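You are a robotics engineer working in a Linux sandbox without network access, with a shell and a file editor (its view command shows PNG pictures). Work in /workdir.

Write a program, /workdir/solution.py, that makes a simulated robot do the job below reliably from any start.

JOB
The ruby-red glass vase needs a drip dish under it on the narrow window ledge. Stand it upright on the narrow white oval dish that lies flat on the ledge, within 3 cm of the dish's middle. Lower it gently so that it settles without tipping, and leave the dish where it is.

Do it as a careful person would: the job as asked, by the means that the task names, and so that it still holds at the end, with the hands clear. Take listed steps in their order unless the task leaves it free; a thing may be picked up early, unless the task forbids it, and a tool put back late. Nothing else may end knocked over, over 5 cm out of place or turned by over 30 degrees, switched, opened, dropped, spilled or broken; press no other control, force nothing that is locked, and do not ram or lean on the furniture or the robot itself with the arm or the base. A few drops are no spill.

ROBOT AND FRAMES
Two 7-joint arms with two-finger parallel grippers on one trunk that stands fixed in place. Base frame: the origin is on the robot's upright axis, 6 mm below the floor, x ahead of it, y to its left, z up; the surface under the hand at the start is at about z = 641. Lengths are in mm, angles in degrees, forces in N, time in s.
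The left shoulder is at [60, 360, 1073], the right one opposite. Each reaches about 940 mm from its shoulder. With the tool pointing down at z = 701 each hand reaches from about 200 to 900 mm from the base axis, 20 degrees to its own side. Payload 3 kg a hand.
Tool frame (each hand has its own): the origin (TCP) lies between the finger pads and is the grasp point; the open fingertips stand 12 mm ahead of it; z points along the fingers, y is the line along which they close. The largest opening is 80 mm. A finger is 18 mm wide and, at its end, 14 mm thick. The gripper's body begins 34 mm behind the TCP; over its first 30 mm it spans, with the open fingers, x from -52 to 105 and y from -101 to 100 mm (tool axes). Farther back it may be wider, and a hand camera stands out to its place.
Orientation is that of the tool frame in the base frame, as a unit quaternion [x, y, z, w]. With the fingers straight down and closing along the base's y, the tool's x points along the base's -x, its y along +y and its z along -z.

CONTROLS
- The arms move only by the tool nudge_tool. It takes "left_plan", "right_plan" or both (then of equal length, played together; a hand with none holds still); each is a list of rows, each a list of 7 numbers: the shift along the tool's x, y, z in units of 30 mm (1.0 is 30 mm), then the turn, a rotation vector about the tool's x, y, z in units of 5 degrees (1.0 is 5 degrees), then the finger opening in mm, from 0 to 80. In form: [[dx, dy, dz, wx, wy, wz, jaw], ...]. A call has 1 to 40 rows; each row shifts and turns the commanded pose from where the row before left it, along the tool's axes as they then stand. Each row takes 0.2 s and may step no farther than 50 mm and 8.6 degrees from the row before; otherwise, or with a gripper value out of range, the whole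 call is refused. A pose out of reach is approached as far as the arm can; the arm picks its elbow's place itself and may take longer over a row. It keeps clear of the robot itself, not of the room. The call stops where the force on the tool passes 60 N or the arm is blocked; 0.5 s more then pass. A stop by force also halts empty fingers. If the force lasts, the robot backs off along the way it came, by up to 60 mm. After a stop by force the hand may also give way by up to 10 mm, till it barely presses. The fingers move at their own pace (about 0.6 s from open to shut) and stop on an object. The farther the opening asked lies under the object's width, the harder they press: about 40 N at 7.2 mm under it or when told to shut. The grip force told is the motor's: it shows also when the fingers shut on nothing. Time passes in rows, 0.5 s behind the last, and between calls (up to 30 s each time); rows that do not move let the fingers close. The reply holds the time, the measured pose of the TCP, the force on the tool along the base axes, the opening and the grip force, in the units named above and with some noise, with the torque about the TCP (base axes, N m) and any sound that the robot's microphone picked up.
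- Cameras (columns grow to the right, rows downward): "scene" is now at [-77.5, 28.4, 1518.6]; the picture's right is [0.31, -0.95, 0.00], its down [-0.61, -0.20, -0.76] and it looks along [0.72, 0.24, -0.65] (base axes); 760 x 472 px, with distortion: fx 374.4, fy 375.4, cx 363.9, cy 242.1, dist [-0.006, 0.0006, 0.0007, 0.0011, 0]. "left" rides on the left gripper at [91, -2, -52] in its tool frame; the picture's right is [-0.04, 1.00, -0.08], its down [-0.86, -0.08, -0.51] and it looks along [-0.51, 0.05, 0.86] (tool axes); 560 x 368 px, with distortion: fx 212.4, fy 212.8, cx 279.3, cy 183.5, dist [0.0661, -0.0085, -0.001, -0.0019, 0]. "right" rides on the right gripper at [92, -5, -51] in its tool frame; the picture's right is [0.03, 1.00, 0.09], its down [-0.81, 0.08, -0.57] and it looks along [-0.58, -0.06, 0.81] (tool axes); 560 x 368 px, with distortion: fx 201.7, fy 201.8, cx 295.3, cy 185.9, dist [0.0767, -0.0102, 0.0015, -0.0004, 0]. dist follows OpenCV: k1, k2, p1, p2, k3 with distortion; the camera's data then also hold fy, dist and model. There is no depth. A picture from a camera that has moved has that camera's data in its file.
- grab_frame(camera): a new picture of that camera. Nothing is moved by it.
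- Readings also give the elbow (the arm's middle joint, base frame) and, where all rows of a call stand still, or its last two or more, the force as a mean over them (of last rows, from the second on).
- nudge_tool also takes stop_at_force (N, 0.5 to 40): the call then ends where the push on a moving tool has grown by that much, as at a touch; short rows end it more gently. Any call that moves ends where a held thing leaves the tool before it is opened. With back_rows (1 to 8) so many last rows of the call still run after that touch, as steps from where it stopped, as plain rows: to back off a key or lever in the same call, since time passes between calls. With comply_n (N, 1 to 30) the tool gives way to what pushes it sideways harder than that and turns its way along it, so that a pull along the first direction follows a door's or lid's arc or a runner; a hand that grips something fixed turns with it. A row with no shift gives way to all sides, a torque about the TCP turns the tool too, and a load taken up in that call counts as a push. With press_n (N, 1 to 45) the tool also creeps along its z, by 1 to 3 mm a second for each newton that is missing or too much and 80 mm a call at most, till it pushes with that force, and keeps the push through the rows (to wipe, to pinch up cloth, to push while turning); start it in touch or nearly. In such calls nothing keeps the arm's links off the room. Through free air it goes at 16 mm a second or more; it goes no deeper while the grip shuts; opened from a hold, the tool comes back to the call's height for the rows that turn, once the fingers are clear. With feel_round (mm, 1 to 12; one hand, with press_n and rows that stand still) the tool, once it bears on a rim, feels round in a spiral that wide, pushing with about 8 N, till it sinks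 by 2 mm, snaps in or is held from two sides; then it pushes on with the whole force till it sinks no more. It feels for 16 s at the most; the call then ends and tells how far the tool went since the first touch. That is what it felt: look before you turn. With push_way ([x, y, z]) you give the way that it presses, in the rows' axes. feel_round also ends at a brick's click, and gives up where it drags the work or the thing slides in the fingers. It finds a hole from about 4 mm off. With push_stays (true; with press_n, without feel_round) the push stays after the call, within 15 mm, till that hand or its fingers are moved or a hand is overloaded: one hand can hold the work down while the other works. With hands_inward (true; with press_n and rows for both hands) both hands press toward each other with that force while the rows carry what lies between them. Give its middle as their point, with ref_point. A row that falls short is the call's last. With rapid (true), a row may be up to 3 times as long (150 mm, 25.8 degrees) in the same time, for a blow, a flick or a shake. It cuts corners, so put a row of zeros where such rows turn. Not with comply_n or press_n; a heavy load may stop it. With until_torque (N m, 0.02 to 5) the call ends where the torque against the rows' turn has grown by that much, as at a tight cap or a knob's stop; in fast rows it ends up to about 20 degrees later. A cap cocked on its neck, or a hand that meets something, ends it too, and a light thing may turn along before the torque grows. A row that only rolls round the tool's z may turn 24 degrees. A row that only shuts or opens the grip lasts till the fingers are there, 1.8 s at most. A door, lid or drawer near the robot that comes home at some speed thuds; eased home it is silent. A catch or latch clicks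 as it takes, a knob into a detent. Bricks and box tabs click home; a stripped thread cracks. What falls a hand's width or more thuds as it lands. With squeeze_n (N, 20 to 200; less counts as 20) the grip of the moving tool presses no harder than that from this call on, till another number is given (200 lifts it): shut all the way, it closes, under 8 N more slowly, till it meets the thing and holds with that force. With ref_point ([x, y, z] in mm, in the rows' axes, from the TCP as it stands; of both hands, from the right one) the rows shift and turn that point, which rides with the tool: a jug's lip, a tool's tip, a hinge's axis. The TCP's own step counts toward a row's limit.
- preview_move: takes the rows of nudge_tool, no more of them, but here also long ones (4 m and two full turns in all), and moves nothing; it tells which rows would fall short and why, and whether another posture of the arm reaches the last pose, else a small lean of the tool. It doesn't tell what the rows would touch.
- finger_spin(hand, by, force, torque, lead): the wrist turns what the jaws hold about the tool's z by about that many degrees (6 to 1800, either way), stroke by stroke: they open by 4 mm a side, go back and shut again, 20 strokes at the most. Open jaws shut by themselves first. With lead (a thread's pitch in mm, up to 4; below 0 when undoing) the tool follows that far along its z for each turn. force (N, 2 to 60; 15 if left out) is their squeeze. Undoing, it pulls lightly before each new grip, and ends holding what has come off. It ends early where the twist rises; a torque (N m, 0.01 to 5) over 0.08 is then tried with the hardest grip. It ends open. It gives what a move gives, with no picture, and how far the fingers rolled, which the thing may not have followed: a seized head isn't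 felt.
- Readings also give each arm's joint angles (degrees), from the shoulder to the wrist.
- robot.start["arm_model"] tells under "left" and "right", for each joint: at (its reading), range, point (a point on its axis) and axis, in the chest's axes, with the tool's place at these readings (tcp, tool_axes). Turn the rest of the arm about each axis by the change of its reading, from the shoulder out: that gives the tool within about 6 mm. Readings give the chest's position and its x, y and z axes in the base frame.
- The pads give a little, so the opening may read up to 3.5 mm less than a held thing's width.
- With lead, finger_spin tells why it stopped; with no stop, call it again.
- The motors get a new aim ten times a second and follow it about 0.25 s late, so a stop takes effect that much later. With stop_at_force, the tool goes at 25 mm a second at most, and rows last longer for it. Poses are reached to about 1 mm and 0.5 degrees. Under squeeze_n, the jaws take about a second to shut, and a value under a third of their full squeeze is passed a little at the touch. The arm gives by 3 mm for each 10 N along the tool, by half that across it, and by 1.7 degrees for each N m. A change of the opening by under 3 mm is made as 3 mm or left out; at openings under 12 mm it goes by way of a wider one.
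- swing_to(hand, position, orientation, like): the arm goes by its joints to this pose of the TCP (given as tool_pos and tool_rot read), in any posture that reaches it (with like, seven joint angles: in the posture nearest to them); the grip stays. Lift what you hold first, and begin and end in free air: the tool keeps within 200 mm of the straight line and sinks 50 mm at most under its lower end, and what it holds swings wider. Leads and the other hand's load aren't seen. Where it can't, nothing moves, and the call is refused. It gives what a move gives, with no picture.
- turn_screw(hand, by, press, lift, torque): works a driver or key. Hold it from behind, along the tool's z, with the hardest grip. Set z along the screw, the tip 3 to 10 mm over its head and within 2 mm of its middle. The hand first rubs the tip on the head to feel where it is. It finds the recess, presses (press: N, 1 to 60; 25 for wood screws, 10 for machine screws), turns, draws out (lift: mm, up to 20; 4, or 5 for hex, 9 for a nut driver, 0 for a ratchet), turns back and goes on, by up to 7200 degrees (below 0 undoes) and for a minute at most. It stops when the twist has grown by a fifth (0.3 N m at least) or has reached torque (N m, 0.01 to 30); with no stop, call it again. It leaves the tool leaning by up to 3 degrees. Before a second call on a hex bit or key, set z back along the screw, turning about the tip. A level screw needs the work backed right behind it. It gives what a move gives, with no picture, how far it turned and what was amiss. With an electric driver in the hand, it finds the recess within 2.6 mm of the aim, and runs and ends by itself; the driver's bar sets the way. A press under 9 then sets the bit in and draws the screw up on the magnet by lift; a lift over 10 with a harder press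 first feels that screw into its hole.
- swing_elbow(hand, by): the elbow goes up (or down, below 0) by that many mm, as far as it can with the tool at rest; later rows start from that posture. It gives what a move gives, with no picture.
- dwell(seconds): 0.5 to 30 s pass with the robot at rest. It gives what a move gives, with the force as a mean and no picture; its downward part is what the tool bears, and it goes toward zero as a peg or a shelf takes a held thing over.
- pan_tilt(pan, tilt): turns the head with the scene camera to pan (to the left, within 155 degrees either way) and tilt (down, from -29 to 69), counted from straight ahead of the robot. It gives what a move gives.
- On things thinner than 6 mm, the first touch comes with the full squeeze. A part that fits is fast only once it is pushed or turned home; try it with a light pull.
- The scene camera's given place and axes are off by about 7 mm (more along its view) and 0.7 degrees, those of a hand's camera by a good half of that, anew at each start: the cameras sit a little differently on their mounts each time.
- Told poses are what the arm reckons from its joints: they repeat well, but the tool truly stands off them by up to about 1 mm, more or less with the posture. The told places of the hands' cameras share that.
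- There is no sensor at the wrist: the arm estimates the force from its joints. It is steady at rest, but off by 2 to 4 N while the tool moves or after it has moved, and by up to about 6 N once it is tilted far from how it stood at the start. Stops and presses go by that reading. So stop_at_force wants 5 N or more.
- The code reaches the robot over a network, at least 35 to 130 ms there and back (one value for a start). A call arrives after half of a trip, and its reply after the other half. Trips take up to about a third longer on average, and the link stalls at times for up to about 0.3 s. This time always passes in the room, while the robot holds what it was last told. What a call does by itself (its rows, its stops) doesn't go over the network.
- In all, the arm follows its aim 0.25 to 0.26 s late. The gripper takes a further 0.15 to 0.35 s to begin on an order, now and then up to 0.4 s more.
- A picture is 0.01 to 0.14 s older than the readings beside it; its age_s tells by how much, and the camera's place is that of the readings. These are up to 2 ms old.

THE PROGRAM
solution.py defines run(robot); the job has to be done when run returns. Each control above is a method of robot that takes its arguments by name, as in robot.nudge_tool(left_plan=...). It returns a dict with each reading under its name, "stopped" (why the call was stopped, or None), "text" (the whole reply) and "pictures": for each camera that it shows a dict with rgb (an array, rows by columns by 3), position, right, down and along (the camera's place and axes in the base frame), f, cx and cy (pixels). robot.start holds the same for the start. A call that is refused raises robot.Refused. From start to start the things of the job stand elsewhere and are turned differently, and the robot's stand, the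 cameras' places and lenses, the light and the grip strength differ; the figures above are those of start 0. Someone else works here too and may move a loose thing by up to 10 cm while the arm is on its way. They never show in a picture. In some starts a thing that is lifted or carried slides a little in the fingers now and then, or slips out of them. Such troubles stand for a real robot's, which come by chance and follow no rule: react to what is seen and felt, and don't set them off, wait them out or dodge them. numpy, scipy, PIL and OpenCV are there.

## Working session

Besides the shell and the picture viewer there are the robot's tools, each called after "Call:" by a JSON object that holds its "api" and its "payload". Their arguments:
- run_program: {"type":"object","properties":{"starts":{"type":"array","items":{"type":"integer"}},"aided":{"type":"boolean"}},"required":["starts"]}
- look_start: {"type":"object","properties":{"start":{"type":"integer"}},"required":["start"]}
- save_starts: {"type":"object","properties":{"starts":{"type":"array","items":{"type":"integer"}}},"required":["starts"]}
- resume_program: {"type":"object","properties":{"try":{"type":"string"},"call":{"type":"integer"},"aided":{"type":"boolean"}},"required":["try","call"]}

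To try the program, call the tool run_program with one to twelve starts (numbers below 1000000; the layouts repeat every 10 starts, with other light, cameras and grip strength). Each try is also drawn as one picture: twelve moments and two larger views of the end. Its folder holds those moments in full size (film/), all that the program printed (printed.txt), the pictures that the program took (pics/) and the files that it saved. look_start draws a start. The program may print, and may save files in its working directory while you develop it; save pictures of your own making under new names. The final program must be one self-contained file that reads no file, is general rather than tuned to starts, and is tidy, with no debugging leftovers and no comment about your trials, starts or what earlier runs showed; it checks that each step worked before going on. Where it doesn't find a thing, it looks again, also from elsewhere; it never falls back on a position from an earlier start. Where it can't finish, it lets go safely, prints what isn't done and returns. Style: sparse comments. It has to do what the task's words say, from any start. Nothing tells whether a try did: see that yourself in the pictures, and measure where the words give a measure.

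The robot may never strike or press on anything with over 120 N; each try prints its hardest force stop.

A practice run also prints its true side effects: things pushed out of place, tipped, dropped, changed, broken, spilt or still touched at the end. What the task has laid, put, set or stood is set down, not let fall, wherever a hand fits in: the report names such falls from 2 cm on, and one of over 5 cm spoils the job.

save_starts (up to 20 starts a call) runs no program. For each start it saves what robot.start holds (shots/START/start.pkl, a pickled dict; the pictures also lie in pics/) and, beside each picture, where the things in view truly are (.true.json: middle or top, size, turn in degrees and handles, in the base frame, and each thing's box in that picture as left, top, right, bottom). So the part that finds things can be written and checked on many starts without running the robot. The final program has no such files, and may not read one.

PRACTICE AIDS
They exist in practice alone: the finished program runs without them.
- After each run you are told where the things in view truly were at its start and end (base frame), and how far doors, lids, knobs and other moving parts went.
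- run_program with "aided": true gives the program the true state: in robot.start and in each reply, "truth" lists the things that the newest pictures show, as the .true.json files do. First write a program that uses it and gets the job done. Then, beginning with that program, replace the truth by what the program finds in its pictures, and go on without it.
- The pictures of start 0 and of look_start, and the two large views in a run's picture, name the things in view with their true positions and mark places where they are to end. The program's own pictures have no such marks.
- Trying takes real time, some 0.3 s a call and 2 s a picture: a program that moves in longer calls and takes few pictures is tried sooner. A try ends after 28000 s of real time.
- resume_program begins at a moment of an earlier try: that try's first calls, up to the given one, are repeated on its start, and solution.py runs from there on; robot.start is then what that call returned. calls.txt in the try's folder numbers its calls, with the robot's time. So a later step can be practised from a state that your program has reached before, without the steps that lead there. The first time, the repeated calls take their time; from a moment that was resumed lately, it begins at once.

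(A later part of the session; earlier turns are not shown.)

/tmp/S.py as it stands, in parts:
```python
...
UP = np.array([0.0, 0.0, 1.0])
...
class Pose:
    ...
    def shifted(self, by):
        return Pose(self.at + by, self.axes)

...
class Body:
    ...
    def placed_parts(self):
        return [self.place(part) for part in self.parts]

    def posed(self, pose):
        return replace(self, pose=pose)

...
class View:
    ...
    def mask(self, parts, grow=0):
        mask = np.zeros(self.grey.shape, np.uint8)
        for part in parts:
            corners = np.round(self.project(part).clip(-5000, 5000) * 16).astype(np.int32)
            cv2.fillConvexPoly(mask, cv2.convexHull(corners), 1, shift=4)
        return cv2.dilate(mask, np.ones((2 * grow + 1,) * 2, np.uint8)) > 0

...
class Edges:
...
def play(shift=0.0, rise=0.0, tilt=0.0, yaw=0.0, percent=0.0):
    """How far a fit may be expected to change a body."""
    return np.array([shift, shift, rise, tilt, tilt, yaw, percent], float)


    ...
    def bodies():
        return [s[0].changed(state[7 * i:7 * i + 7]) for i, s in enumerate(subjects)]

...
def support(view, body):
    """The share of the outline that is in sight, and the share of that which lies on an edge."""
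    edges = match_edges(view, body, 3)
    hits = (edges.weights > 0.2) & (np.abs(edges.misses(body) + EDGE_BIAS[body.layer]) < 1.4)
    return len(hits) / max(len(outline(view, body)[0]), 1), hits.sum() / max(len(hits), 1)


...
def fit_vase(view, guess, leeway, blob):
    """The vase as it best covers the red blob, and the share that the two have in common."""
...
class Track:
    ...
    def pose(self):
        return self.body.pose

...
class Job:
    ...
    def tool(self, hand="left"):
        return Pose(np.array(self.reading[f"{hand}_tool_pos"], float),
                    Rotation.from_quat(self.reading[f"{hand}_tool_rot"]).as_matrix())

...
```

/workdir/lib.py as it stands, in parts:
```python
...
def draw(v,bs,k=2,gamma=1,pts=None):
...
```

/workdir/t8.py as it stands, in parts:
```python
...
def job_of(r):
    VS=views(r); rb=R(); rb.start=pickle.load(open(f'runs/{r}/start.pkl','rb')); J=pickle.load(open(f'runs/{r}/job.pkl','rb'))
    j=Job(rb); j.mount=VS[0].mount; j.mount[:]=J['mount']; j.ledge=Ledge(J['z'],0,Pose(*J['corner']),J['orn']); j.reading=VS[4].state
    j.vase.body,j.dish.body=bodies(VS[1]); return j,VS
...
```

```bash
cd /workdir && cut -c1-230 runs/007_start50/log.txt | tail -n 110; cat runs/007_start50/printed.txt
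```

```text
      est vase ([595.9, 43.6, 638.6], 0.0) dish ([582.1, 179.0, 638.6], 0.0) held ([590.0, 103.2, 666.3], 0.2) lean 8 z 638.6
123.9 carry [586.8, 123.0, 780.5] F[-0.6, -2.6, -5.1] gap 53.4 40.6 q[9, 33, 13, 123, -31, 19, 51] None
      est vase ([595.9, 43.6, 638.6], 0.0) dish ([582.1, 179.0, 638.6], 0.0) held ([586.6, 123.0, 666.4], 0.3) lean 8 z 638.6
  #30 look carry [('ruby', [587.0, 123.0, 736.0], 0, 668.0), ('sand', [582.0, 179.0, 651.0], 0, 641.0)]
      est vase ([595.9, 43.6, 638.6], 0.0) dish ([582.1, 179.0, 638.6], 0.0) held ([587.2, 123.4, 666.6], 0.2) lean 8 z 638.6
126.1 carry [584.5, 143.5, 780.7] F[-1.9, -0.6, -4.7] gap 53.4 40.1 q[8, 32, 12, 126, -31, 17, 50] None
      est vase ([595.9, 43.6, 638.6], 0.0) dish ([582.1, 179.0, 638.6], 0.0) held ([586.0, 143.9, 666.8], 0.4) lean 8 z 638.6
  #31 look carry [('ruby', [585.0, 144.0, 736.0], 0, 668.0), ('sand', [582.0, 179.0, 651.0], 0, 641.0)]
      est vase ([595.9, 43.6, 638.6], 0.0) dish ([582.9, 179.7, 638.6], 0.0) held ([585.8, 143.8, 666.8], 0.3) lean 8 z 638.6
127.6 carry [584.0, 162.7, 780.5] F[0.3, -1.8, -5.2] gap 53.4 40.3 q[6, 32, 12, 127, -31, 16, 47] None
      est vase ([595.9, 43.6, 638.6], 0.0) dish ([582.9, 179.7, 638.6], 0.0) held ([584.4, 162.7, 666.6], 0.2) lean 8 z 638.6
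  #32 look carry [('ruby', [584.0, 163.0, 736.0], 0, 668.0), ('sand', [582.0, 179.0, 651.0], 0, 641.0)]
      est vase ([595.9, 43.6, 638.6], 0.0) dish ([582.1, 178.9, 638.6], 0.0) held ([584.5, 162.5, 666.7], 0.2) lean 8 z 638.6
129.0 carry [581.0, 179.3, 779.8] F[0.0, -1.1, -1.9] gap 53.4 40.2 q[4, 31, 12, 129, -31, 15, 46] None
      est vase ([595.9, 43.6, 638.6], 0.0) dish ([582.1, 178.9, 638.6], 0.0) held ([581.5, 179.3, 666.0], 0.2) lean 8 z 638.6
  #33 look carry [('ruby', [581.0, 179.0, 735.0], 0, 667.0), ('sand', [582.0, 179.0, 651.0], 0, 641.0)]
      est vase ([595.9, 43.6, 638.6], 0.0) dish ([582.1, 179.1, 638.6], 0.0) held ([581.3, 179.4, 666.1], 0.3) lean 8 z 638.6
130.1 set_down [582.2, 178.2, 777.0] F[-0.3, -1.2, -4.4] gap 53.4 40.0 q[4, 32, 12, 128, -34, 15, 48] None
      est vase ([595.9, 43.6, 638.6], 0.0) dish ([582.1, 179.1, 638.6], 0.0) held ([583.4, 178.4, 663.3], 0.2) lean 8 z 638.6
  #34 look set_down [('ruby', [583.0, 178.0, 732.0], 0, 664.0), ('sand', [582.0, 179.0, 651.0], 0, 641.0)]
      est vase ([595.9, 43.6, 638.6], 0.0) dish ([582.1, 179.1, 638.6], 0.0) held ([583.7, 178.4, 662.4], 0.2) lean 8 z 638.6
132.6 set_down [580.4, 180.0, 763.9] F[-0.3, -1.1, -5.6] gap 53.4 40.0 q[5, 33, 10, 128, -35, 13, 49] None
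      est vase ([595.9, 43.6, 638.6], 0.0) dish ([582.1, 179.1, 638.6], 0.0) held ([581.9, 180.2, 649.3], 0.2) lean 8 z 638.6
  #35 look set_down [('ruby', [581.0, 180.0, 719.0], 0, 651.0), ('sand', [582.0, 179.0, 651.0], 0, 641.0)]
      est vase ([595.9, 43.6, 638.6], 0.0) dish ([582.1, 179.1, 638.6], 0.0) held ([586.2, 180.9, 639.7], 3.2) lean 8 z 638.6
135.2 set_down [583.1, 178.4, 759.9] F[-1.1, -1.1, -2.4] gap 53.4 40.2 q[1, 35, 15, 126, -31, 17, 44] None
      est vase ([595.9, 43.6, 638.6], 0.0) dish ([582.1, 179.1, 638.6], 0.0) held ([582.0, 177.9, 635.6], 0.1) lean 8 z 638.6
  #36 look set_down [('ruby', [581.0, 178.0, 715.0], 3, 645.0), ('sand', [580.0, 177.0, 651.0], 0, 641.0)]
      est vase ([595.9, 43.6, 638.6], 0.0) dish ([582.1, 179.1, 638.6], 0.0) held ([581.8, 177.4, 635.7], 0.5) lean 8 z 638.6
137.7 let_go/put_back [583.1, 176.7, 794.4] F[1.5, 0.1, -4.8] gap 53.4 39.7 q[-1, 30, 18, 127, -28, 21, 42] None
      est vase ([595.9, 43.6, 638.6], 0.0) dish ([582.1, 179.1, 638.6], 0.0) held ([581.3, 177.0, 670.2], 0.4) lean 8 z 638.6
143.6 let_go/put_back [600.6, 45.0, 795.4] F[-2.7, 0.8, -3.4] gap 53.4 39.8 q[12, 38, 18, 112, -27, 29, 52] None
      est vase ([595.9, 43.6, 638.6], 0.0) dish ([582.1, 179.1, 638.6], 0.0) held ([599.6, 45.3, 671.2], 0.1) lean 8 z 638.6
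148.4 let_go/put_back [601.2, 45.0, 779.4] F[1.4, -2.2, -5.7] gap 53.4 40.4 q[13, 40, 17, 111, -28, 28, 52] stopped in row 21 (left hand): the force on the tool changed by as much as was asked; the commanded pose now lies on the r
      est vase ([595.9, 43.6, 638.6], 0.0) dish ([582.1, 179.1, 638.6], 0.0) held None lean 8 z 638.6
149.8 let_go/set_jaw [600.5, 44.7, 779.8] F[-1.3, -1.9, -2.1] gap 79.9 0.1 q[13, 40, 17, 111, -28, 28, 52] None
153.5 let_go/back_off [593.3, 45.5, 858.7] F[-0.4, -2.0, -3.1] gap 79.9 0.0 q[10, 29, 21, 115, -22, 34, 49] None
  #37 look search [('ruby', [601.0, 45.0, 708.0], 0, 641.0), ('sand', [580.0, 177.0, 651.0], 0, 641.0)]
      est vase ([601.4, 45.1, 638.6], 0.0) dish ([582.1, 179.1, 638.6], 0.0) held None lean 8 z 638.6
155.5 approach/travel [592.1, 45.1, 953.5] F[-1.5, -0.9, -1.0] gap 79.9 0.0 q[7, 19, 25, 114, -15, 44, 44] None
156.4 approach/travel [577.7, 44.0, 953.4] F[-0.8, -1.8, -1.9] gap 79.9 0.2 q[8, 17, 24, 118, -17, 41, 47] None
157.3 approach/travel [576.0, 43.7, 927.3] F[0.1, -0.5, -2.1] gap 79.9 0.0 q[10, 19, 23, 119, -20, 38, 49] None
  #38 look approach [('ruby', [601.0, 45.0, 708.0], 0, 641.0), ('sand', [580.0, 177.0, 651.0], 0, 641.0)]
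      est vase ([601.7, 45.3, 638.6], 0.0) dish ([582.1, 179.1, 638.6], 0.0) held None lean 8 z 638.6
160.7 approach [586.3, 45.0, 862.1] F[-1.1, -1.6, -0.3] gap 79.9 0.0 q[12, 28, 19, 118, -25, 32, 52] None
  #39 look approach [('ruby', [601.0, 45.0, 708.0], 0, 641.0), ('sand', [580.0, 177.0, 651.0], 0, 641.0)]
      est vase ([601.8, 45.1, 638.6], 0.0) dish ([582.1, 179.1, 638.6], 0.0) held None lean 8 z 638.6
163.6 approach [594.5, 44.6, 807.0] F[0.6, -2.2, -2.0] gap 79.9 0.0 q[13, 35, 17, 114, -30, 28, 56] None
  #40 look approach [('ruby', [601.0, 45.0, 708.0], 0, 641.0), ('sand', [580.0, 177.0, 651.0], 0, 641.0)]
      est vase ([601.7, 45.0, 638.6], 0.0) dish ([582.1, 179.1, 638.6], 0.0) held None lean 8 z 638.6
166.5 approach [601.1, 44.7, 753.5] F[-1.1, -0.5, -1.1] gap 79.9 0.1 q[16, 43, 13, 111, -33, 24, 58] None
  #41 look approach [('ruby', [601.0, 45.0, 708.0], 0, 641.0), ('sand', [580.0, 177.0, 651.0], 0, 641.0)]
      est vase ([601.6, 45.0, 638.6], 0.0) dish ([582.1, 179.1, 638.6], 0.0) held None lean 8 z 638.6
167.5 approach [601.2, 45.0, 753.4] F[-1.1, -1.9, -1.2] gap 79.9 0.0 q[16, 43, 13, 111, -33, 24, 57] None
168.8 pick_up/set_jaw [601.1, 44.9, 753.3] F[-1.5, -2.3, -1.1] gap 53.4 39.4 q[16, 43, 13, 111, -33, 24, 57] None
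      est vase ([601.6, 45.0, 638.6], 0.0) dish ([582.1, 179.1, 638.6], 0.0) held ([601.6, 45.0, 638.6], 0.0) lean 8 z 638.6
170.2 pick_up [601.3, 44.9, 767.6] F[2.0, -1.5, -5.1] gap 53.4 39.3 q[16, 41, 14, 112, -32, 25, 57] None
      est vase ([601.6, 45.0, 638.6], 0.0) dish ([582.1, 179.1, 638.6], 0.0) held ([601.8, 45.0, 652.9], 0.0) lean 8 z 638.6
  #42 look carry [('ruby', [601.0, 45.0, 723.0], 0, 655.0), ('sand', [580.0, 177.0, 651.0], 0, 641.0)]
      est vase ([601.6, 45.0, 638.6], 0.0) dish ([580.9, 176.8, 638.6], 0.0) held ([602.0, 44.6, 653.7], 0.2) lean 8 z 638.6
171.7 carry [601.3, 45.6, 780.5] F[-0.8, -0.5, -5.9] gap 53.4 39.5 q[15, 39, 15, 112, -31, 26, 56] None
      est vase ([601.6, 45.0, 638.6], 0.0) dish ([580.9, 176.8, 638.6], 0.0) held ([602.0, 45.3, 666.6], 0.2) lean 8 z 638.6
173.0 carry [598.1, 64.3, 779.9] F[1.3, -0.8, -4.7] gap 53.4 39.7 q[13, 38, 14, 115, -31, 24, 55] None
      est vase ([601.6, 45.0, 638.6], 0.0) dish ([580.9, 176.8, 638.6], 0.0) held ([598.8, 64.0, 666.0], 0.2) lean 8 z 638.6
  #43 look carry [('ruby', [598.0, 64.0, 735.0], 0, 667.0), ('sand', [580.0, 177.0, 651.0], 0, 641.0)]
      est vase ([601.6, 45.0, 638.6], 0.0) dish ([580.8, 176.8, 638.6], 0.0) held ([598.5, 64.3, 666.1], 0.1) lean 8 z 638.6
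174.5 carry [595.1, 83.9, 781.0] F[0.0, -1.9, -4.7] gap 53.4 40.0 q[12, 36, 14, 118, -31, 23, 54] None
      est vase ([601.6, 45.0, 638.6], 0.0) dish ([580.8, 176.8, 638.6], 0.0) held ([594.6, 83.8, 667.2], 0.3) lean 8 z 638.6
  #44 look carry [('ruby', [595.0, 84.0, 736.0], 0, 668.0), ('sand', [580.0, 177.0, 651.0], 0, 641.0)]
      est vase ([601.6, 45.0, 638.6], 0.0) dish ([581.0, 176.8, 638.6], 0.0) held ([595.1, 84.1, 667.3], 0.2) lean 8 z 638.6
176.0 carry [591.9, 104.1, 779.8] F[1.3, -2.2, -4.8] gap 53.4 39.7 q[10, 35, 14, 120, -31, 21, 53] None
      est vase ([601.6, 45.0, 638.6], 0.0) dish ([581.0, 176.8, 638.6], 0.0) held ([591.9, 104.3, 666.1], 0.2) lean 8 z 638.6
  #45 look carry [('ruby', [591.0, 104.0, 735.0], 0, 667.0), ('sand', [580.0, 177.0, 651.0], 0, 641.0)]
      est vase ([601.6, 45.0, 638.6], 0.0) dish ([580.9, 177.0, 638.6], 0.0) held ([591.7, 104.3, 665.8], 0.2) lean 8 z 638.6
177.6 carry [589.0, 124.3, 781.4] F[-0.2, -0.9, -5.8] gap 53.4 39.8 q[9, 34, 13, 123, -32, 20, 51] None
      est vase ([601.6, 45.0, 638.6], 0.0) dish ([580.9, 177.0, 638.6], 0.0) held ([590.0, 124.5, 667.4], 0.4) lean 8 z 638.6
  #46 look carry [('ruby', [589.0, 124.0, 736.0], 0, 669.0), ('sand', [580.0, 177.0, 651.0], 0, 641.0)]
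      est vase ([601.6, 45.0, 638.6], 0.0) dish ([580.9, 177.0, 638.6], 0.0) held ([589.7, 124.2, 667.3], 0.3) lean 8 z 638.6
179.8 carry [586.0, 144.1, 780.3] F[0.1, -0.8, -5.3] gap 53.4 40.2 q[6, 33, 14, 125, -31, 18, 49] None
      est vase ([601.6, 45.0, 638.6], 0.0) dish ([580.9, 177.0, 638.6], 0.0) held ([585.6, 143.5, 666.2], 0.3) lean 8 z 638.6
  #47 look carry [('ruby', [586.0, 144.0, 736.0], 1, 667.0), ('sand', [580.0, 177.0, 651.0], 0, 641.0)]
      est vase ([601.6, 45.0, 638.6], 0.0) dish ([580.3, 177.9, 638.6], 0.0) held ([585.8, 143.8, 666.5], 0.4) lean 8 z 638.6
181.3 carry [581.6, 163.8, 781.2] F[-1.2, -2.2, -4.6] gap 53.4 39.2 q[5, 31, 13, 128, -32, 16, 48] None
      est vase ([601.6, 45.0, 638.6], 0.0) dish ([580.3, 177.9, 638.6], 0.0) held ([582.6, 163.3, 667.4], 0.5) lean 8 z 638.6
  #48 look carry [('ruby', [582.0, 163.0, 736.0], 0, 668.0), ('sand', [580.0, 177.0, 651.0], 0, 641.0)]
      est vase ([601.6, 45.0, 638.6], 0.0) dish ([580.4, 177.8, 638.6], 0.0) held ([582.8, 163.1, 667.1], 0.4) lean 8 z 638.6
182.6 carry [580.2, 177.4, 780.5] F[-1.2, -0.5, -4.4] gap 53.4 39.8 q[3, 31, 13, 128, -34, 16, 49] None
      est vase ([601.6, 45.0, 638.6], 0.0) dish ([580.4, 177.8, 638.6], 0.0) held ([581.3, 177.8, 666.4], 0.3) lean 8 z 638.6
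  #49 look carry [('ruby', [580.0, 178.0, 736.0], 0, 668.0), ('sand', [580.0, 177.0, 651.0], 0, 641.0)]
      est vase ([601.6, 45.0, 638.6], 0.0) dish ([580.4, 177.8, 638.6], 0.0) held ([581.3, 178.0, 666.4], 0.3) lean 8 z 638.6
183.7 set_down [579.2, 177.3, 776.4] F[0.4, -1.0, -3.6] gap 53.4 39.6 q[3, 32, 13, 128, -34, 16, 49] None
      est vase ([601.6, 45.0, 638.6], 0.0) dish ([580.4, 177.8, 638.6], 0.0) held ([579.1, 177.8, 662.3], 0.4) lean 8 z 638.6
  #50 look set_down [('ruby', [579.0, 177.0, 731.0], 0, 663.0), ('sand', [580.0, 177.0, 651.0], 0, 641.0)]
      est vase ([601.6, 45.0, 638.6], 0.0) dish ([580.4, 177.8, 638.6], 0.0) held ([579.1, 177.5, 662.5], 0.6) lean 8 z 638.6
186.2 set_down [579.5, 177.8, 763.9] F[-0.8, -1.1, -3.4] gap 53.4 39.6 q[4, 33, 11, 128, -36, 15, 50] None
      est vase ([601.6, 45.0, 638.6], 0.0) dish ([580.4, 177.8, 638.6], 0.0) held ([580.4, 178.0, 650.0], 0.1) lean 8 z 638.6
  #51 look set_down [('ruby', [580.0, 178.0, 719.0], 0, 651.0), ('sand', [580.0, 177.0, 651.0], 0, 641.0)]
      est vase ([601.6, 45.0, 638.6], 0.0) dish ([580.4, 177.8, 638.6], 0.0) held ([580.4, 177.7, 649.7], 0.1) lean 8 z 638.6
189.8 set_down [579.2, 177.9, 758.2] F[-0.9, -1.1, -5.0] gap 53.4 39.9 q[5, 34, 11, 127, -36, 14, 51] stopped in row 15 (left hand): the force on the tool changed by as much as was asked; the commanded pose now lies on the row's l
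      est vase ([601.6, 45.0, 638.6], 0.0) dish ([580.4, 177.8, 638.6], 0.0) held ([580.1, 177.8, 644.0], 0.1) lean 8 z 638.6
  #52 look set_down [('ruby', [579.0, 178.0, 713.0], 0, 646.0), ('sand', [580.0, 177.0, 651.0], 0, 641.0)]
      est vase ([601.6, 45.0, 638.6], 0.0) dish ([580.4, 177.8, 638.6], 0.0) held None lean 8 z 638.6
191.3 let_go/set_jaw [579.3, 177.8, 758.2] F[-0.9, -1.0, -2.7] gap 79.9 0.2 q[5, 34, 11, 127, -36, 14, 51] None
195.8 let_go/back_off [565.1, 176.1, 856.5] F[-0.4, -0.9, -2.6] gap 79.9 0.0 q[-3, 18, 21, 134, -25, 23, 42] None
  #53 look check_result/search [('ruby', [579.0, 178.0, 713.0], 0, 646.0), ('sand', [580.0, 177.0, 651.0], 0, 641.0)]
      est vase ([601.6, 45.0, 638.6], 0.0) dish ([580.4, 177.7, 638.6], 0.0) held None lean 8 z 638.6
  #54 look check_result/search [('ruby', [579.0, 178.0, 713.0], 0, 646.0), ('sand', [580.0, 177.0, 651.0], 0, 641.0)]
      est vase ([580.0, 177.8, 643.6], 0.0) dish ([580.4, 177.7, 638.6], 0.0) held None lean 8 z 638.6
197.4 retire/travel [564.7, 176.4, 954.3] F[-0.1, -0.2, -1.8] gap 79.9 0.1 q[-7, 5, 27, 134, -10, 34, 30] None
199.4 retire/travel [389.3, 60.7, 953.3] F[-0.7, -0.4, -1.4] gap 79.9 0.1 q[6, -10, 38, 147, 5, 39, 54] None
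scenario ('blip', 95)
Setback: the vase hasn't settled in the dish.
Setback: the vase hasn't settled in the dish.
Done: the vase stands 0 mm from the dish's middle.
```

```bash
cd /workdir && grep -n -A3 -B1 "set_down" runs/007_start50/log.txt | cut -c1-200 | head -40; echo; cat runs/007_start59/printed.txt; grep -A3 "look set_down" runs/007_start59/log.txt | cut -c1-200 | head -50; cat ana.py; python3 ana.py 007 2>&1 | tail -40
```

```text
81-      est vase ([606.9, -25.5, 638.6], 0.0) dish ([583.9, 180.4, 638.6], 0.0) held ([584.4, 180.1, 666.9], 0.1) lean 8 z 638.6
82:64.7 set_down [586.8, 180.7, 793.7] F[0.1, -0.9, -5.4] gap 54.4 42.7 q[3, 30, 14, 127, -30, 22, 45] None
83-      est vase ([606.9, -25.5, 638.6], 0.0) dish ([583.9, 180.4, 638.6], 0.0) held ([584.0, 180.3, 662.6], 0.1) lean 8 z 638.6
84:  #18 look set_down [('ruby', [582.0, 180.0, 743.0], 3, 673.0), ('sand', [583.0, 180.0, 651.0], 0, 641.0)]
85-      est vase ([606.9, -25.5, 638.6], 0.0) dish ([583.9, 180.4, 638.6], 0.0) held ([583.7, 180.3, 662.6], 0.2) lean 8 z 638.6
86:67.2 set_down [587.5, 180.6, 781.0] F[1.8, -1.5, -3.7] gap 54.4 43.4 q[4, 32, 13, 126, -31, 21, 45] None
87-      est vase ([606.9, -25.5, 638.6], 0.0) dish ([583.9, 180.4, 638.6], 0.0) held ([583.1, 180.2, 649.9], 0.4) lean 8 z 638.6
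88:  #19 look set_down [('ruby', [583.0, 180.0, 730.0], 3, 660.0), ('sand', [583.0, 180.0, 651.0], 0, 641.0)]
89-      est vase ([606.9, -25.5, 638.6], 0.0) dish ([583.9, 180.4, 638.6], 0.0) held ([582.9, 180.4, 650.1], 0.5) lean 8 z 638.6
90:73.1 set_down [585.8, 180.8, 765.5] F[0.7, -2.2, -2.9] gap 54.4 42.4 q[5, 33, 11, 126, -32, 19, 47] None
91-      est vase ([606.9, -25.5, 638.6], 0.0) dish ([583.9, 180.4, 638.6], 0.0) held ([582.6, 180.6, 634.5], 0.2) lean 8 z 638.6
92:  #20 look set_down [('ruby', [582.0, 180.0, 715.0], 3, 645.0), ('sand', [582.0, 179.0, 651.0], 0, 641.0)]
93-      est vase ([606.9, -25.5, 638.6], 0.0) dish ([583.9, 180.4, 638.6], 0.0) held ([582.9, 180.8, 635.2], 0.2) lean 8 z 638.6
94-75.6 let_go/put_back [586.7, 181.1, 800.5] F[-0.4, -1.0, -6.4] gap 54.4 42.6 q[2, 28, 15, 127, -29, 22, 44] None
95-      est vase ([606.9, -25.5, 638.6], 0.0) dish ([583.9, 180.4, 638.6], 0.0) held ([583.8, 180.3, 670.2], 0.2) lean 8 z 638.6
--
156-      est vase ([595.9, 43.6, 638.6], 0.0) dish ([582.1, 179.1, 638.6], 0.0) held ([581.3, 179.4, 666.1], 0.3) lean 8 z 638.6
157:130.1 set_down [582.2, 178.2, 777.0] F[-0.3, -1.2, -4.4] gap 53.4 40.0 q[4, 32, 12, 128, -34, 15, 48] None
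158-      est vase ([595.9, 43.6, 638.6], 0.0) dish ([582.1, 179.1, 638.6], 0.0) held ([583.4, 178.4, 663.3], 0.2) lean 8 z 638.6
159:  #34 look set_down [('ruby', [583.0, 178.0, 732.0], 0, 664.0), ('sand', [582.0, 179.0, 651.0], 0, 641.0)]
160-      est vase ([595.9, 43.6, 638.6], 0.0) dish ([582.1, 179.1, 638.6], 0.0) held ([583.7, 178.4, 662.4], 0.2) lean 8 z 638.6
161:132.6 set_down [580.4, 180.0, 763.9] F[-0.3, -1.1, -5.6] gap 53.4 40.0 q[5, 33, 10, 128, -35, 13, 49] None
162-      est vase ([595.9, 43.6, 638.6], 0.0) dish ([582.1, 179.1, 638.6], 0.0) held ([581.9, 180.2, 649.3], 0.2) lean 8 z 638.6
163:  #35 look set_down [('ruby', [581.0, 180.0, 719.0], 0, 651.0), ('sand', [582.0, 179.0, 651.0], 0, 641.0)]
164-      est vase ([595.9, 43.6, 638.6], 0.0) dish ([582.1, 179.1, 638.6], 0.0) held ([586.2, 180.9, 639.7], 3.2) lean 8 z 638.6
165:135.2 set_down [583.1, 178.4, 759.9] F[-1.1, -1.1, -2.4] gap 53.4 40.2 q[1, 35, 15, 126, -31, 17, 44] None
166-      est vase ([595.9, 43.6, 638.6], 0.0) dish ([582.1, 179.1, 638.6], 0.0) held ([582.0, 177.9, 635.6], 0.1) lean 8 z 638.6
167:  #36 look set_down [('ruby', [581.0, 178.0, 715.0], 3, 645.0), ('sand', [580.0, 177.0, 651.0], 0, 641.0)]
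168-      est vase ([595.9, 43.6, 638.6], 0.0) dish ([582.1, 179.1, 638.6], 0.0) held ([581.8, 177.4, 635.7], 0.5) lean 8 z 638.6
169-137.7 let_go/put_back [583.1, 176.7, 794.4] F[1.5, 0.1, -4.8] gap 53.4 39.7 q[-1, 30, 18, 127, -28, 21, 42] None
170-      est vase ([595.9, 43.6, 638.6], 0.0) dish ([582.1, 179.1, 638.6], 0.0) held ([581.3, 177.0, 670.2], 0.4) lean 8 z 638.6
--
229-      est vase ([601.6, 45.0, 638.6], 0.0) dish ([580.4, 177.8, 638.6], 0.0) held ([581.3, 178.0, 666.4], 0.3) lean 8 z 638.6
230:183.7 set_down [579.2, 177.3, 776.4] F[0.4, -1.0, -3.6] gap 53.4 39.6 q[3, 32, 13, 128, -34, 16, 49] None
231-      est vase ([601.6, 45.0, 638.6], 0.0) dish ([580.4, 177.8, 638.6], 0.0) held ([579.1, 177.8, 662.3], 0.4) lean 8 z 638.6
232:  #50 look set_down [('ruby', [579.0, 177.0, 731.0], 0, 663.0), ('sand', [580.0, 177.0, 651.0], 0, 641.0)]
233-      est vase ([601.6, 45.0, 638.6], 0.0) dish ([580.4, 177.8, 638.6], 0.0) held ([579.1, 177.5, 662.5], 0.6) lean 8 z 638.6
234:186.2 set_down [579.5, 177.8, 763.9] F[-0.8, -1.1, -3.4] gap 53.4 39.6 q[4, 33, 11, 128, -36, 15, 50] None
235-      est vase ([601.6, 45.0, 638.6], 0.0) dish ([580.4, 177.8, 638.6], 0.0) held ([580.4, 178.0, 650.0], 0.1) lean 8 z 638.6
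236:  #51 look set_down [('ruby', [580.0, 178.0, 719.0], 0, 651.0), ('sand', [580.0, 177.0, 651.0], 0, 641.0)]

scenario ('spot', 50, -595)
spot merit 20.137654257295967
Setback: test spot.
Setback: the vase has slid in the fingers.
Done: the vase stands 1 mm from the dish's middle.
  #31 look set_down [('ruby', [592.0, -26.0, 725.0], 0, 657.0), ('sand', [593.0, -26.0, 645.0], 0, 634.0)]
      est vase ([578.5, -186.8, 632.8], 0.0) dish ([592.6, -25.4, 632.8], 0.0) held ([592.9, -25.7, 657.3], 0.3) lean 8 z 632.8
137.9 set_down [591.9, -25.4, 756.3] F[1.7, 0.7, -1.8] gap 53.6 53.8 q[17, 47, 19, 103, -39, 30, 62] None
      est vase ([578.5, -186.8, 632.8], 0.0) dish ([592.6, -25.4, 632.8], 0.0) held ([592.7, -25.2, 643.1], 0.3) lean 8 z 632.8
  #32 look set_down [('ruby', [593.0, -25.0, 711.0], 0, 643.0), ('sand', [593.0, -26.0, 645.0], 0, 634.0)]
      est vase ([578.5, -186.8, 632.8], 0.0) dish ([592.6, -25.4, 632.8], 0.0) held ([593.0, -24.9, 643.1], 0.0) lean 8 z 632.8
141.4 set_down [592.0, -25.6, 752.5] F[0.7, 1.7, -3.1] gap 53.6 53.6 q[17, 48, 19, 102, -39, 30, 62] stopped in row 14 (left hand): the force on the tool changed by as much as was asked; the commanded
      est vase ([578.5, -186.8, 632.8], 0.0) dish ([592.6, -25.4, 632.8], 0.0) held ([593.1, -25.1, 639.3], 0.0) lean 8 z 632.8
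  #33 look set_down [('ruby', [592.0, -26.0, 707.0], 0, 639.0), ('sand', [593.0, -26.0, 645.0], 0, 634.0)]
      est vase ([578.5, -186.8, 632.8], 0.0) dish ([592.6, -25.4, 632.8], 0.0) held None lean 8 z 632.8
142.8 let_go/set_jaw [592.1, -25.7, 752.5] F[0.8, 1.7, -1.2] gap 79.5 0.0 q[17, 48, 19, 102, -39, 30, 62] None
147.4 let_go/back_off [578.0, -25.3, 851.1] F[1.1, 2.8, 0.8] gap 79.5 0.1 q[14, 34, 25, 109, -32, 36, 58] None
import sys,re,glob,numpy as np,pickle
np.set_printoptions(precision=1,suppress=True,linewidth=220)
for f in sorted(glob.glob(f'runs/{sys.argv[1]}_*/log.txt')):
    L=open(f).read().split('\n'); out=[]; est=None; tcp=None
    for i,l in enumerate(L):
        if re.match(r'\d',l): tcp=eval(re.search(r'\[.*?\]',l).group())
        if 'est vase' in l: est=l
        if ('look carry' in l or 'look set_down' in l) and 'ruby' in l:
            T={t[0]:t for t in eval(l[l.index('['):])}
            e=L[i+1] if 'est vase' in L[i+1] else est
            h=eval(re.search(r'held (.*) lean',e).group(1)); d=eval(re.search(r'dish (.*) held',e).group(1))
            if h: out.append(f"{np.array(h[0])-T['ruby'][1]+[0,0,67.6]} t{h[1]}/{T['ruby'][2]} g{tcp[2]-T['ruby'][1][2]+67.6:.0f}")
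            if 'sand' in T: de=np.array(d[0])-T['sand'][1]+[0,0,10.1]
    print(f[5:-8],'dish',de,'|',' '.join(out[:1]+out[-3:]))
007_start50 dish [ 0.4  0.8 -2.3] | [ 1.1 -0.1 -0.9] t0.1/0 g113 [ 1.3  0.  -2. ] t0.3/0 g112 [ 0.1  0.5 -0.9] t0.6/0 g113 [ 0.4 -0.3 -1.7] t0.1/0 g112
007_start51 dish [-0.3  0.4 -1.3] | [ 0.4  0.8 -0.6] t0.9/0 g115 [ 0.2 -0.2 -0. ] t0.3/1 g115 [ 0.   0.3 -0.9] t0.2/0 g114 [ 0.2  0.1 -0.5] t0.4/0 g115
007_start52 dish [-0.5  1.1 -2.5] | [ 0.   0.6 -0.6] t0.7/0 g112 [ 0.   0.5 -1. ] t0.3/1 g118 [-0.7  1.7  0.1] t0.3/0 g118 [ 0.4  1.4 -0.1] t0.5/1 g118
007_start53 dish [-0.5  1.1 -2.5] | 
007_start54 dish [-0.3  0.1 -0.7] | [-0.8  0.9  0.6] t1.3/0 g118 [-0.1  0.1  0.3] t0.2/1 g119 [-0.8  0.   0.5] t0.2/1 g119 [ 0.6  0.1 -0.3] t0.5/1 g118
007_start55 dish [-1.1 -0.1 -1.4] | [ 0.2  0.8 -1. ] t0.3/0 g114 [-1.3 -0.1  0.2] t0.2/1 g113 [-0.9  0.3  0.4] t0.1/1 g114 [-1.3  0.9 -0.2] t0.2/0 g114
007_start56 dish [-0.2  0.2 -1.6] | [-0.4  0.5 -1.5] t0.3/0 g112 [ 0.   0.4 -1.3] t0.2/0 g112 [-0.5  0.8 -1. ] t0.1/0 g113 [-0.8  0.7 -1.4] t0.1/0 g112
007_start57 dish [-0.5  0.3 -1.8] | [-0.8  0.2  0.7] t0.3/0 g114 [-0.4  0.6 -0.7] t0.3/0 g119 [ 0.  -0.3 -0.2] t0.3/0 g120 [-0.7  0.  -1. ] t0.4/0 g119
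007_start58 dish [ 0.3  0.3 -1. ] | [ 0.3 -0.5  0.7] t0.5/0 g113 [1.1 0.3 0.6] t0.3/0 g114 [ 0.4 -1.   0.3] t0.2/1 g113 [ 0.4 -0.2  0.1] t0.3/1 g114
007_start59 dish [-0.4  0.6 -2.1] | [-0.3  0.9 -1. ] t0.3/0 g115 [-0.6  0.1 -0.1] t0.4/0 g114 [ 0.9  0.3 -0.1] t0.3/0 g113 [ 0.   0.1 -0.3] t0.0/0 g113
```

```bash
cd /workdir && cat > t9.py <<'E'
from t8 import *
j,VS=job_of('007_start50')
ims=[]
for i in (13,14,15,18,34,35):
    v=VS[i]; a,d=bodies(v)
    print(i,v.tag,v.T['ruby vase']['tilt'],a.pose.at,v.tool.at)
    out=[]
    for dz in (0,-12):
        g=a.posed(a.pose.shifted(dz*UP))
        labels=np.unique(v.blobs[v.mask(g.placed_parts())])
        b,ov=fit_vase(v,g,play(4,8,4),np.isin(v.blobs,labels[labels>0]))
        print('   ',dz,b.pose.at-a.pose.at,round(b.pose.tilt,1),round(ov,3),np.round(support(v,b),2))
        out.append(b)
    if i in(18,35): ims+= [draw(v,[b],k=3,gamma=.7)[200:1104,350:1350] for b in out]
cv2.imwrite('v/h1.png',np.vstack([np.hstack(ims[:2]),np.hstack(ims[2:])]))
E
python3 t9.py; sed -n 55,82p runs/007_start50/log.txt | cut -c1-200
```

```text
13 carry 3 [590.  108.  661.4] [593.1 110.4 780.2]
    0 [-0.48 -2.92 -1.47] 2.4 0.945 [0.56 0.79]
    -12 [  3.65  -3.01 -12.44] 3.1 0.941 [0.67 0.71]
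14 carry 1 [587.  125.  670.4] [589.6 124.9 789.2]
    0 [-0.13 -0.16 -1.58] 0.5 0.942 [0.56 0.79]
    -12 [  4.11  -0.08 -12.41] 2.5 0.949 [0.67 0.75]
15 carry 0 [586.  144.  668.4] [588.  144.8 787.1]
    0 [  4.48   1.   -12.33] 2.9 0.942 [0.66 0.76]
    -12 [  4.49   1.07 -12.3 ] 3.0 0.942 [0.66 0.73]
18 set_down 3 [582.  180.  675.4] [586.8 180.7 793.7]
    0 [  1.     0.26 -11.29] 0.0 0.953 [0.64 0.78]
    -12 [  1.19   0.38 -11.85] 0.2 0.951 [0.65 0.76]
34 set_down 0 [583.  178.  664.4] [582.2 178.2 777. ]
    0 [ 0.02  0.39 -0.76] 0.3 0.944 [0.5 0.8]
    -12 [  5.54   1.4  -13.86] 3.5 0.941 [0.58 0.76]
35 set_down 0 [581.  180.  651.4] [580.4 180.  763.9]
    0 [ 0.27  0.02 -0.81] 0.3 0.946 [0.5 0.8]
    -12 [  4.7    0.94 -10.91] 3.2 0.953 [0.56 0.75]
      est vase ([606.9, -25.5, 638.6], 0.0) dish ([584.1, 180.2, 638.6], 0.0) held ([594.7, 84.9, 666.4], 0.4) lean 8 z 638.6
54.8 carry [593.1, 110.4, 780.2] F[0.8, -2.0, 1.5] gap 54.4 43.4 q[9, 35, 14, 121, -32, 21, 52] None
      est vase ([606.9, -25.5, 638.6], 0.0) dish ([584.1, 180.2, 638.6], 0.0) held ([592.6, 109.9, 666.3], 0.2) lean 8 z 638.6
55.6 carry [593.1, 110.4, 780.2] F[0.5, -1.5, -1.2] gap 54.4 42.8 q[9, 35, 14, 121, -32, 21, 52] None
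      est vase ([606.9, -25.5, 638.6], 0.0) dish ([584.1, 180.2, 638.6], 0.0) held ([592.3, 109.7, 666.3], 0.3) lean 8 z 638.6
  #13 look carry [('ruby', [590.0, 108.0, 729.0], 3, 659.0), ('sand', [583.0, 180.0, 651.0], 0, 641.0)]
      est vase ([606.9, -25.5, 638.6], 0.0) dish ([584.0, 180.2, 638.6], 0.0) held ([589.9, 105.1, 659.3], 2.5) lean 8 z 638.6
56.7 carry [592.8, 110.8, 786.1] F[0.8, 0.0, -6.4] gap 54.4 43.2 q[8, 34, 15, 121, -31, 22, 52] None
      est vase ([606.9, -25.5, 638.6], 0.0) dish ([584.0, 180.2, 638.6], 0.0) held ([589.6, 105.5, 665.2], 2.5) lean 8 z 638.6
57.9 carry [589.6, 124.9, 789.2] F[-0.6, -0.2, -3.7] gap 54.4 43.0 q[10, 32, 13, 122, -33, 22, 53] None
      est vase ([606.9, -25.5, 638.6], 0.0) dish ([584.0, 180.2, 638.6], 0.0) held ([587.3, 124.7, 668.1], 0.4) lean 8 z 638.6
  #14 look carry [('ruby', [587.0, 125.0, 738.0], 1, 670.0), ('sand', [583.0, 180.0, 651.0], 0, 641.0)]
      est vase ([606.9, -25.5, 638.6], 0.0) dish ([584.0, 180.3, 638.6], 0.0) held ([587.4, 124.9, 667.9], 0.5) lean 8 z 638.6
59.4 carry [588.0, 144.8, 787.1] F[-0.8, -1.6, -4.8] gap 54.4 43.6 q[9, 32, 12, 124, -34, 20, 52] None
      est vase ([606.9, -25.5, 638.6], 0.0) dish ([584.0, 180.3, 638.6], 0.0) held ([587.0, 144.8, 665.8], 0.1) lean 8 z 638.6
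  #15 look carry [('ruby', [586.0, 144.0, 736.0], 0, 668.0), ('sand', [583.0, 180.0, 651.0], 0, 641.0)]
      est vase ([606.9, -25.5, 638.6], 0.0) dish ([583.9, 180.4, 638.6], 0.0) held ([591.0, 145.0, 655.1], 2.9) lean 8 z 638.6
60.7 carry [587.1, 144.7, 798.8] F[-0.1, -2.5, -4.8] gap 54.4 44.0 q[8, 30, 12, 125, -33, 21, 51] None
      est vase ([606.9, -25.5, 638.6], 0.0) dish ([583.9, 180.4, 638.6], 0.0) held ([590.1, 144.9, 666.8], 2.9) lean 8 z 638.6
62.1 carry [590.6, 165.1, 798.2] F[1.2, -1.6, -4.4] gap 54.4 43.3 q[4, 30, 15, 125, -30, 23, 46] None
      est vase ([606.9, -25.5, 638.6], 0.0) dish ([583.9, 180.4, 638.6], 0.0) held ([587.8, 164.9, 666.2], 0.4) lean 8 z 638.6
  #16 look carry [('ruby', [586.0, 164.0, 748.0], 3, 678.0), ('sand', [583.0, 180.0, 651.0], 0, 641.0)]
      est vase ([606.9, -25.5, 638.6], 0.0) dish ([583.9, 180.4, 638.6], 0.0) held ([587.6, 164.8, 667.1], 0.1) lean 8 z 638.6
63.4 carry [587.2, 180.5, 798.0] F[-0.3, -1.6, -4.8] gap 54.4 43.1 q[2, 29, 14, 127, -30, 22, 44] None
      est vase ([606.9, -25.5, 638.6], 0.0) dish ([583.9, 180.4, 638.6], 0.0) held ([584.2, 180.2, 666.9], 0.1) lean 8 z 638.6
  #17 look carry [('ruby', [583.0, 180.0, 747.0], 3, 677.0), ('sand', [583.0, 180.0, 651.0], 0, 641.0)]
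      est vase ([606.9, -25.5, 638.6], 0.0) dish ([583.9, 180.4, 638.6], 0.0) held ([584.4, 180.1, 666.9], 0.1) lean 8 z 638.6
64.7 set_down [586.8, 180.7, 793.7] F[0.1, -0.9, -5.4] gap 54.4 42.7 q[3, 30, 14, 127, -30, 22, 45] None
```

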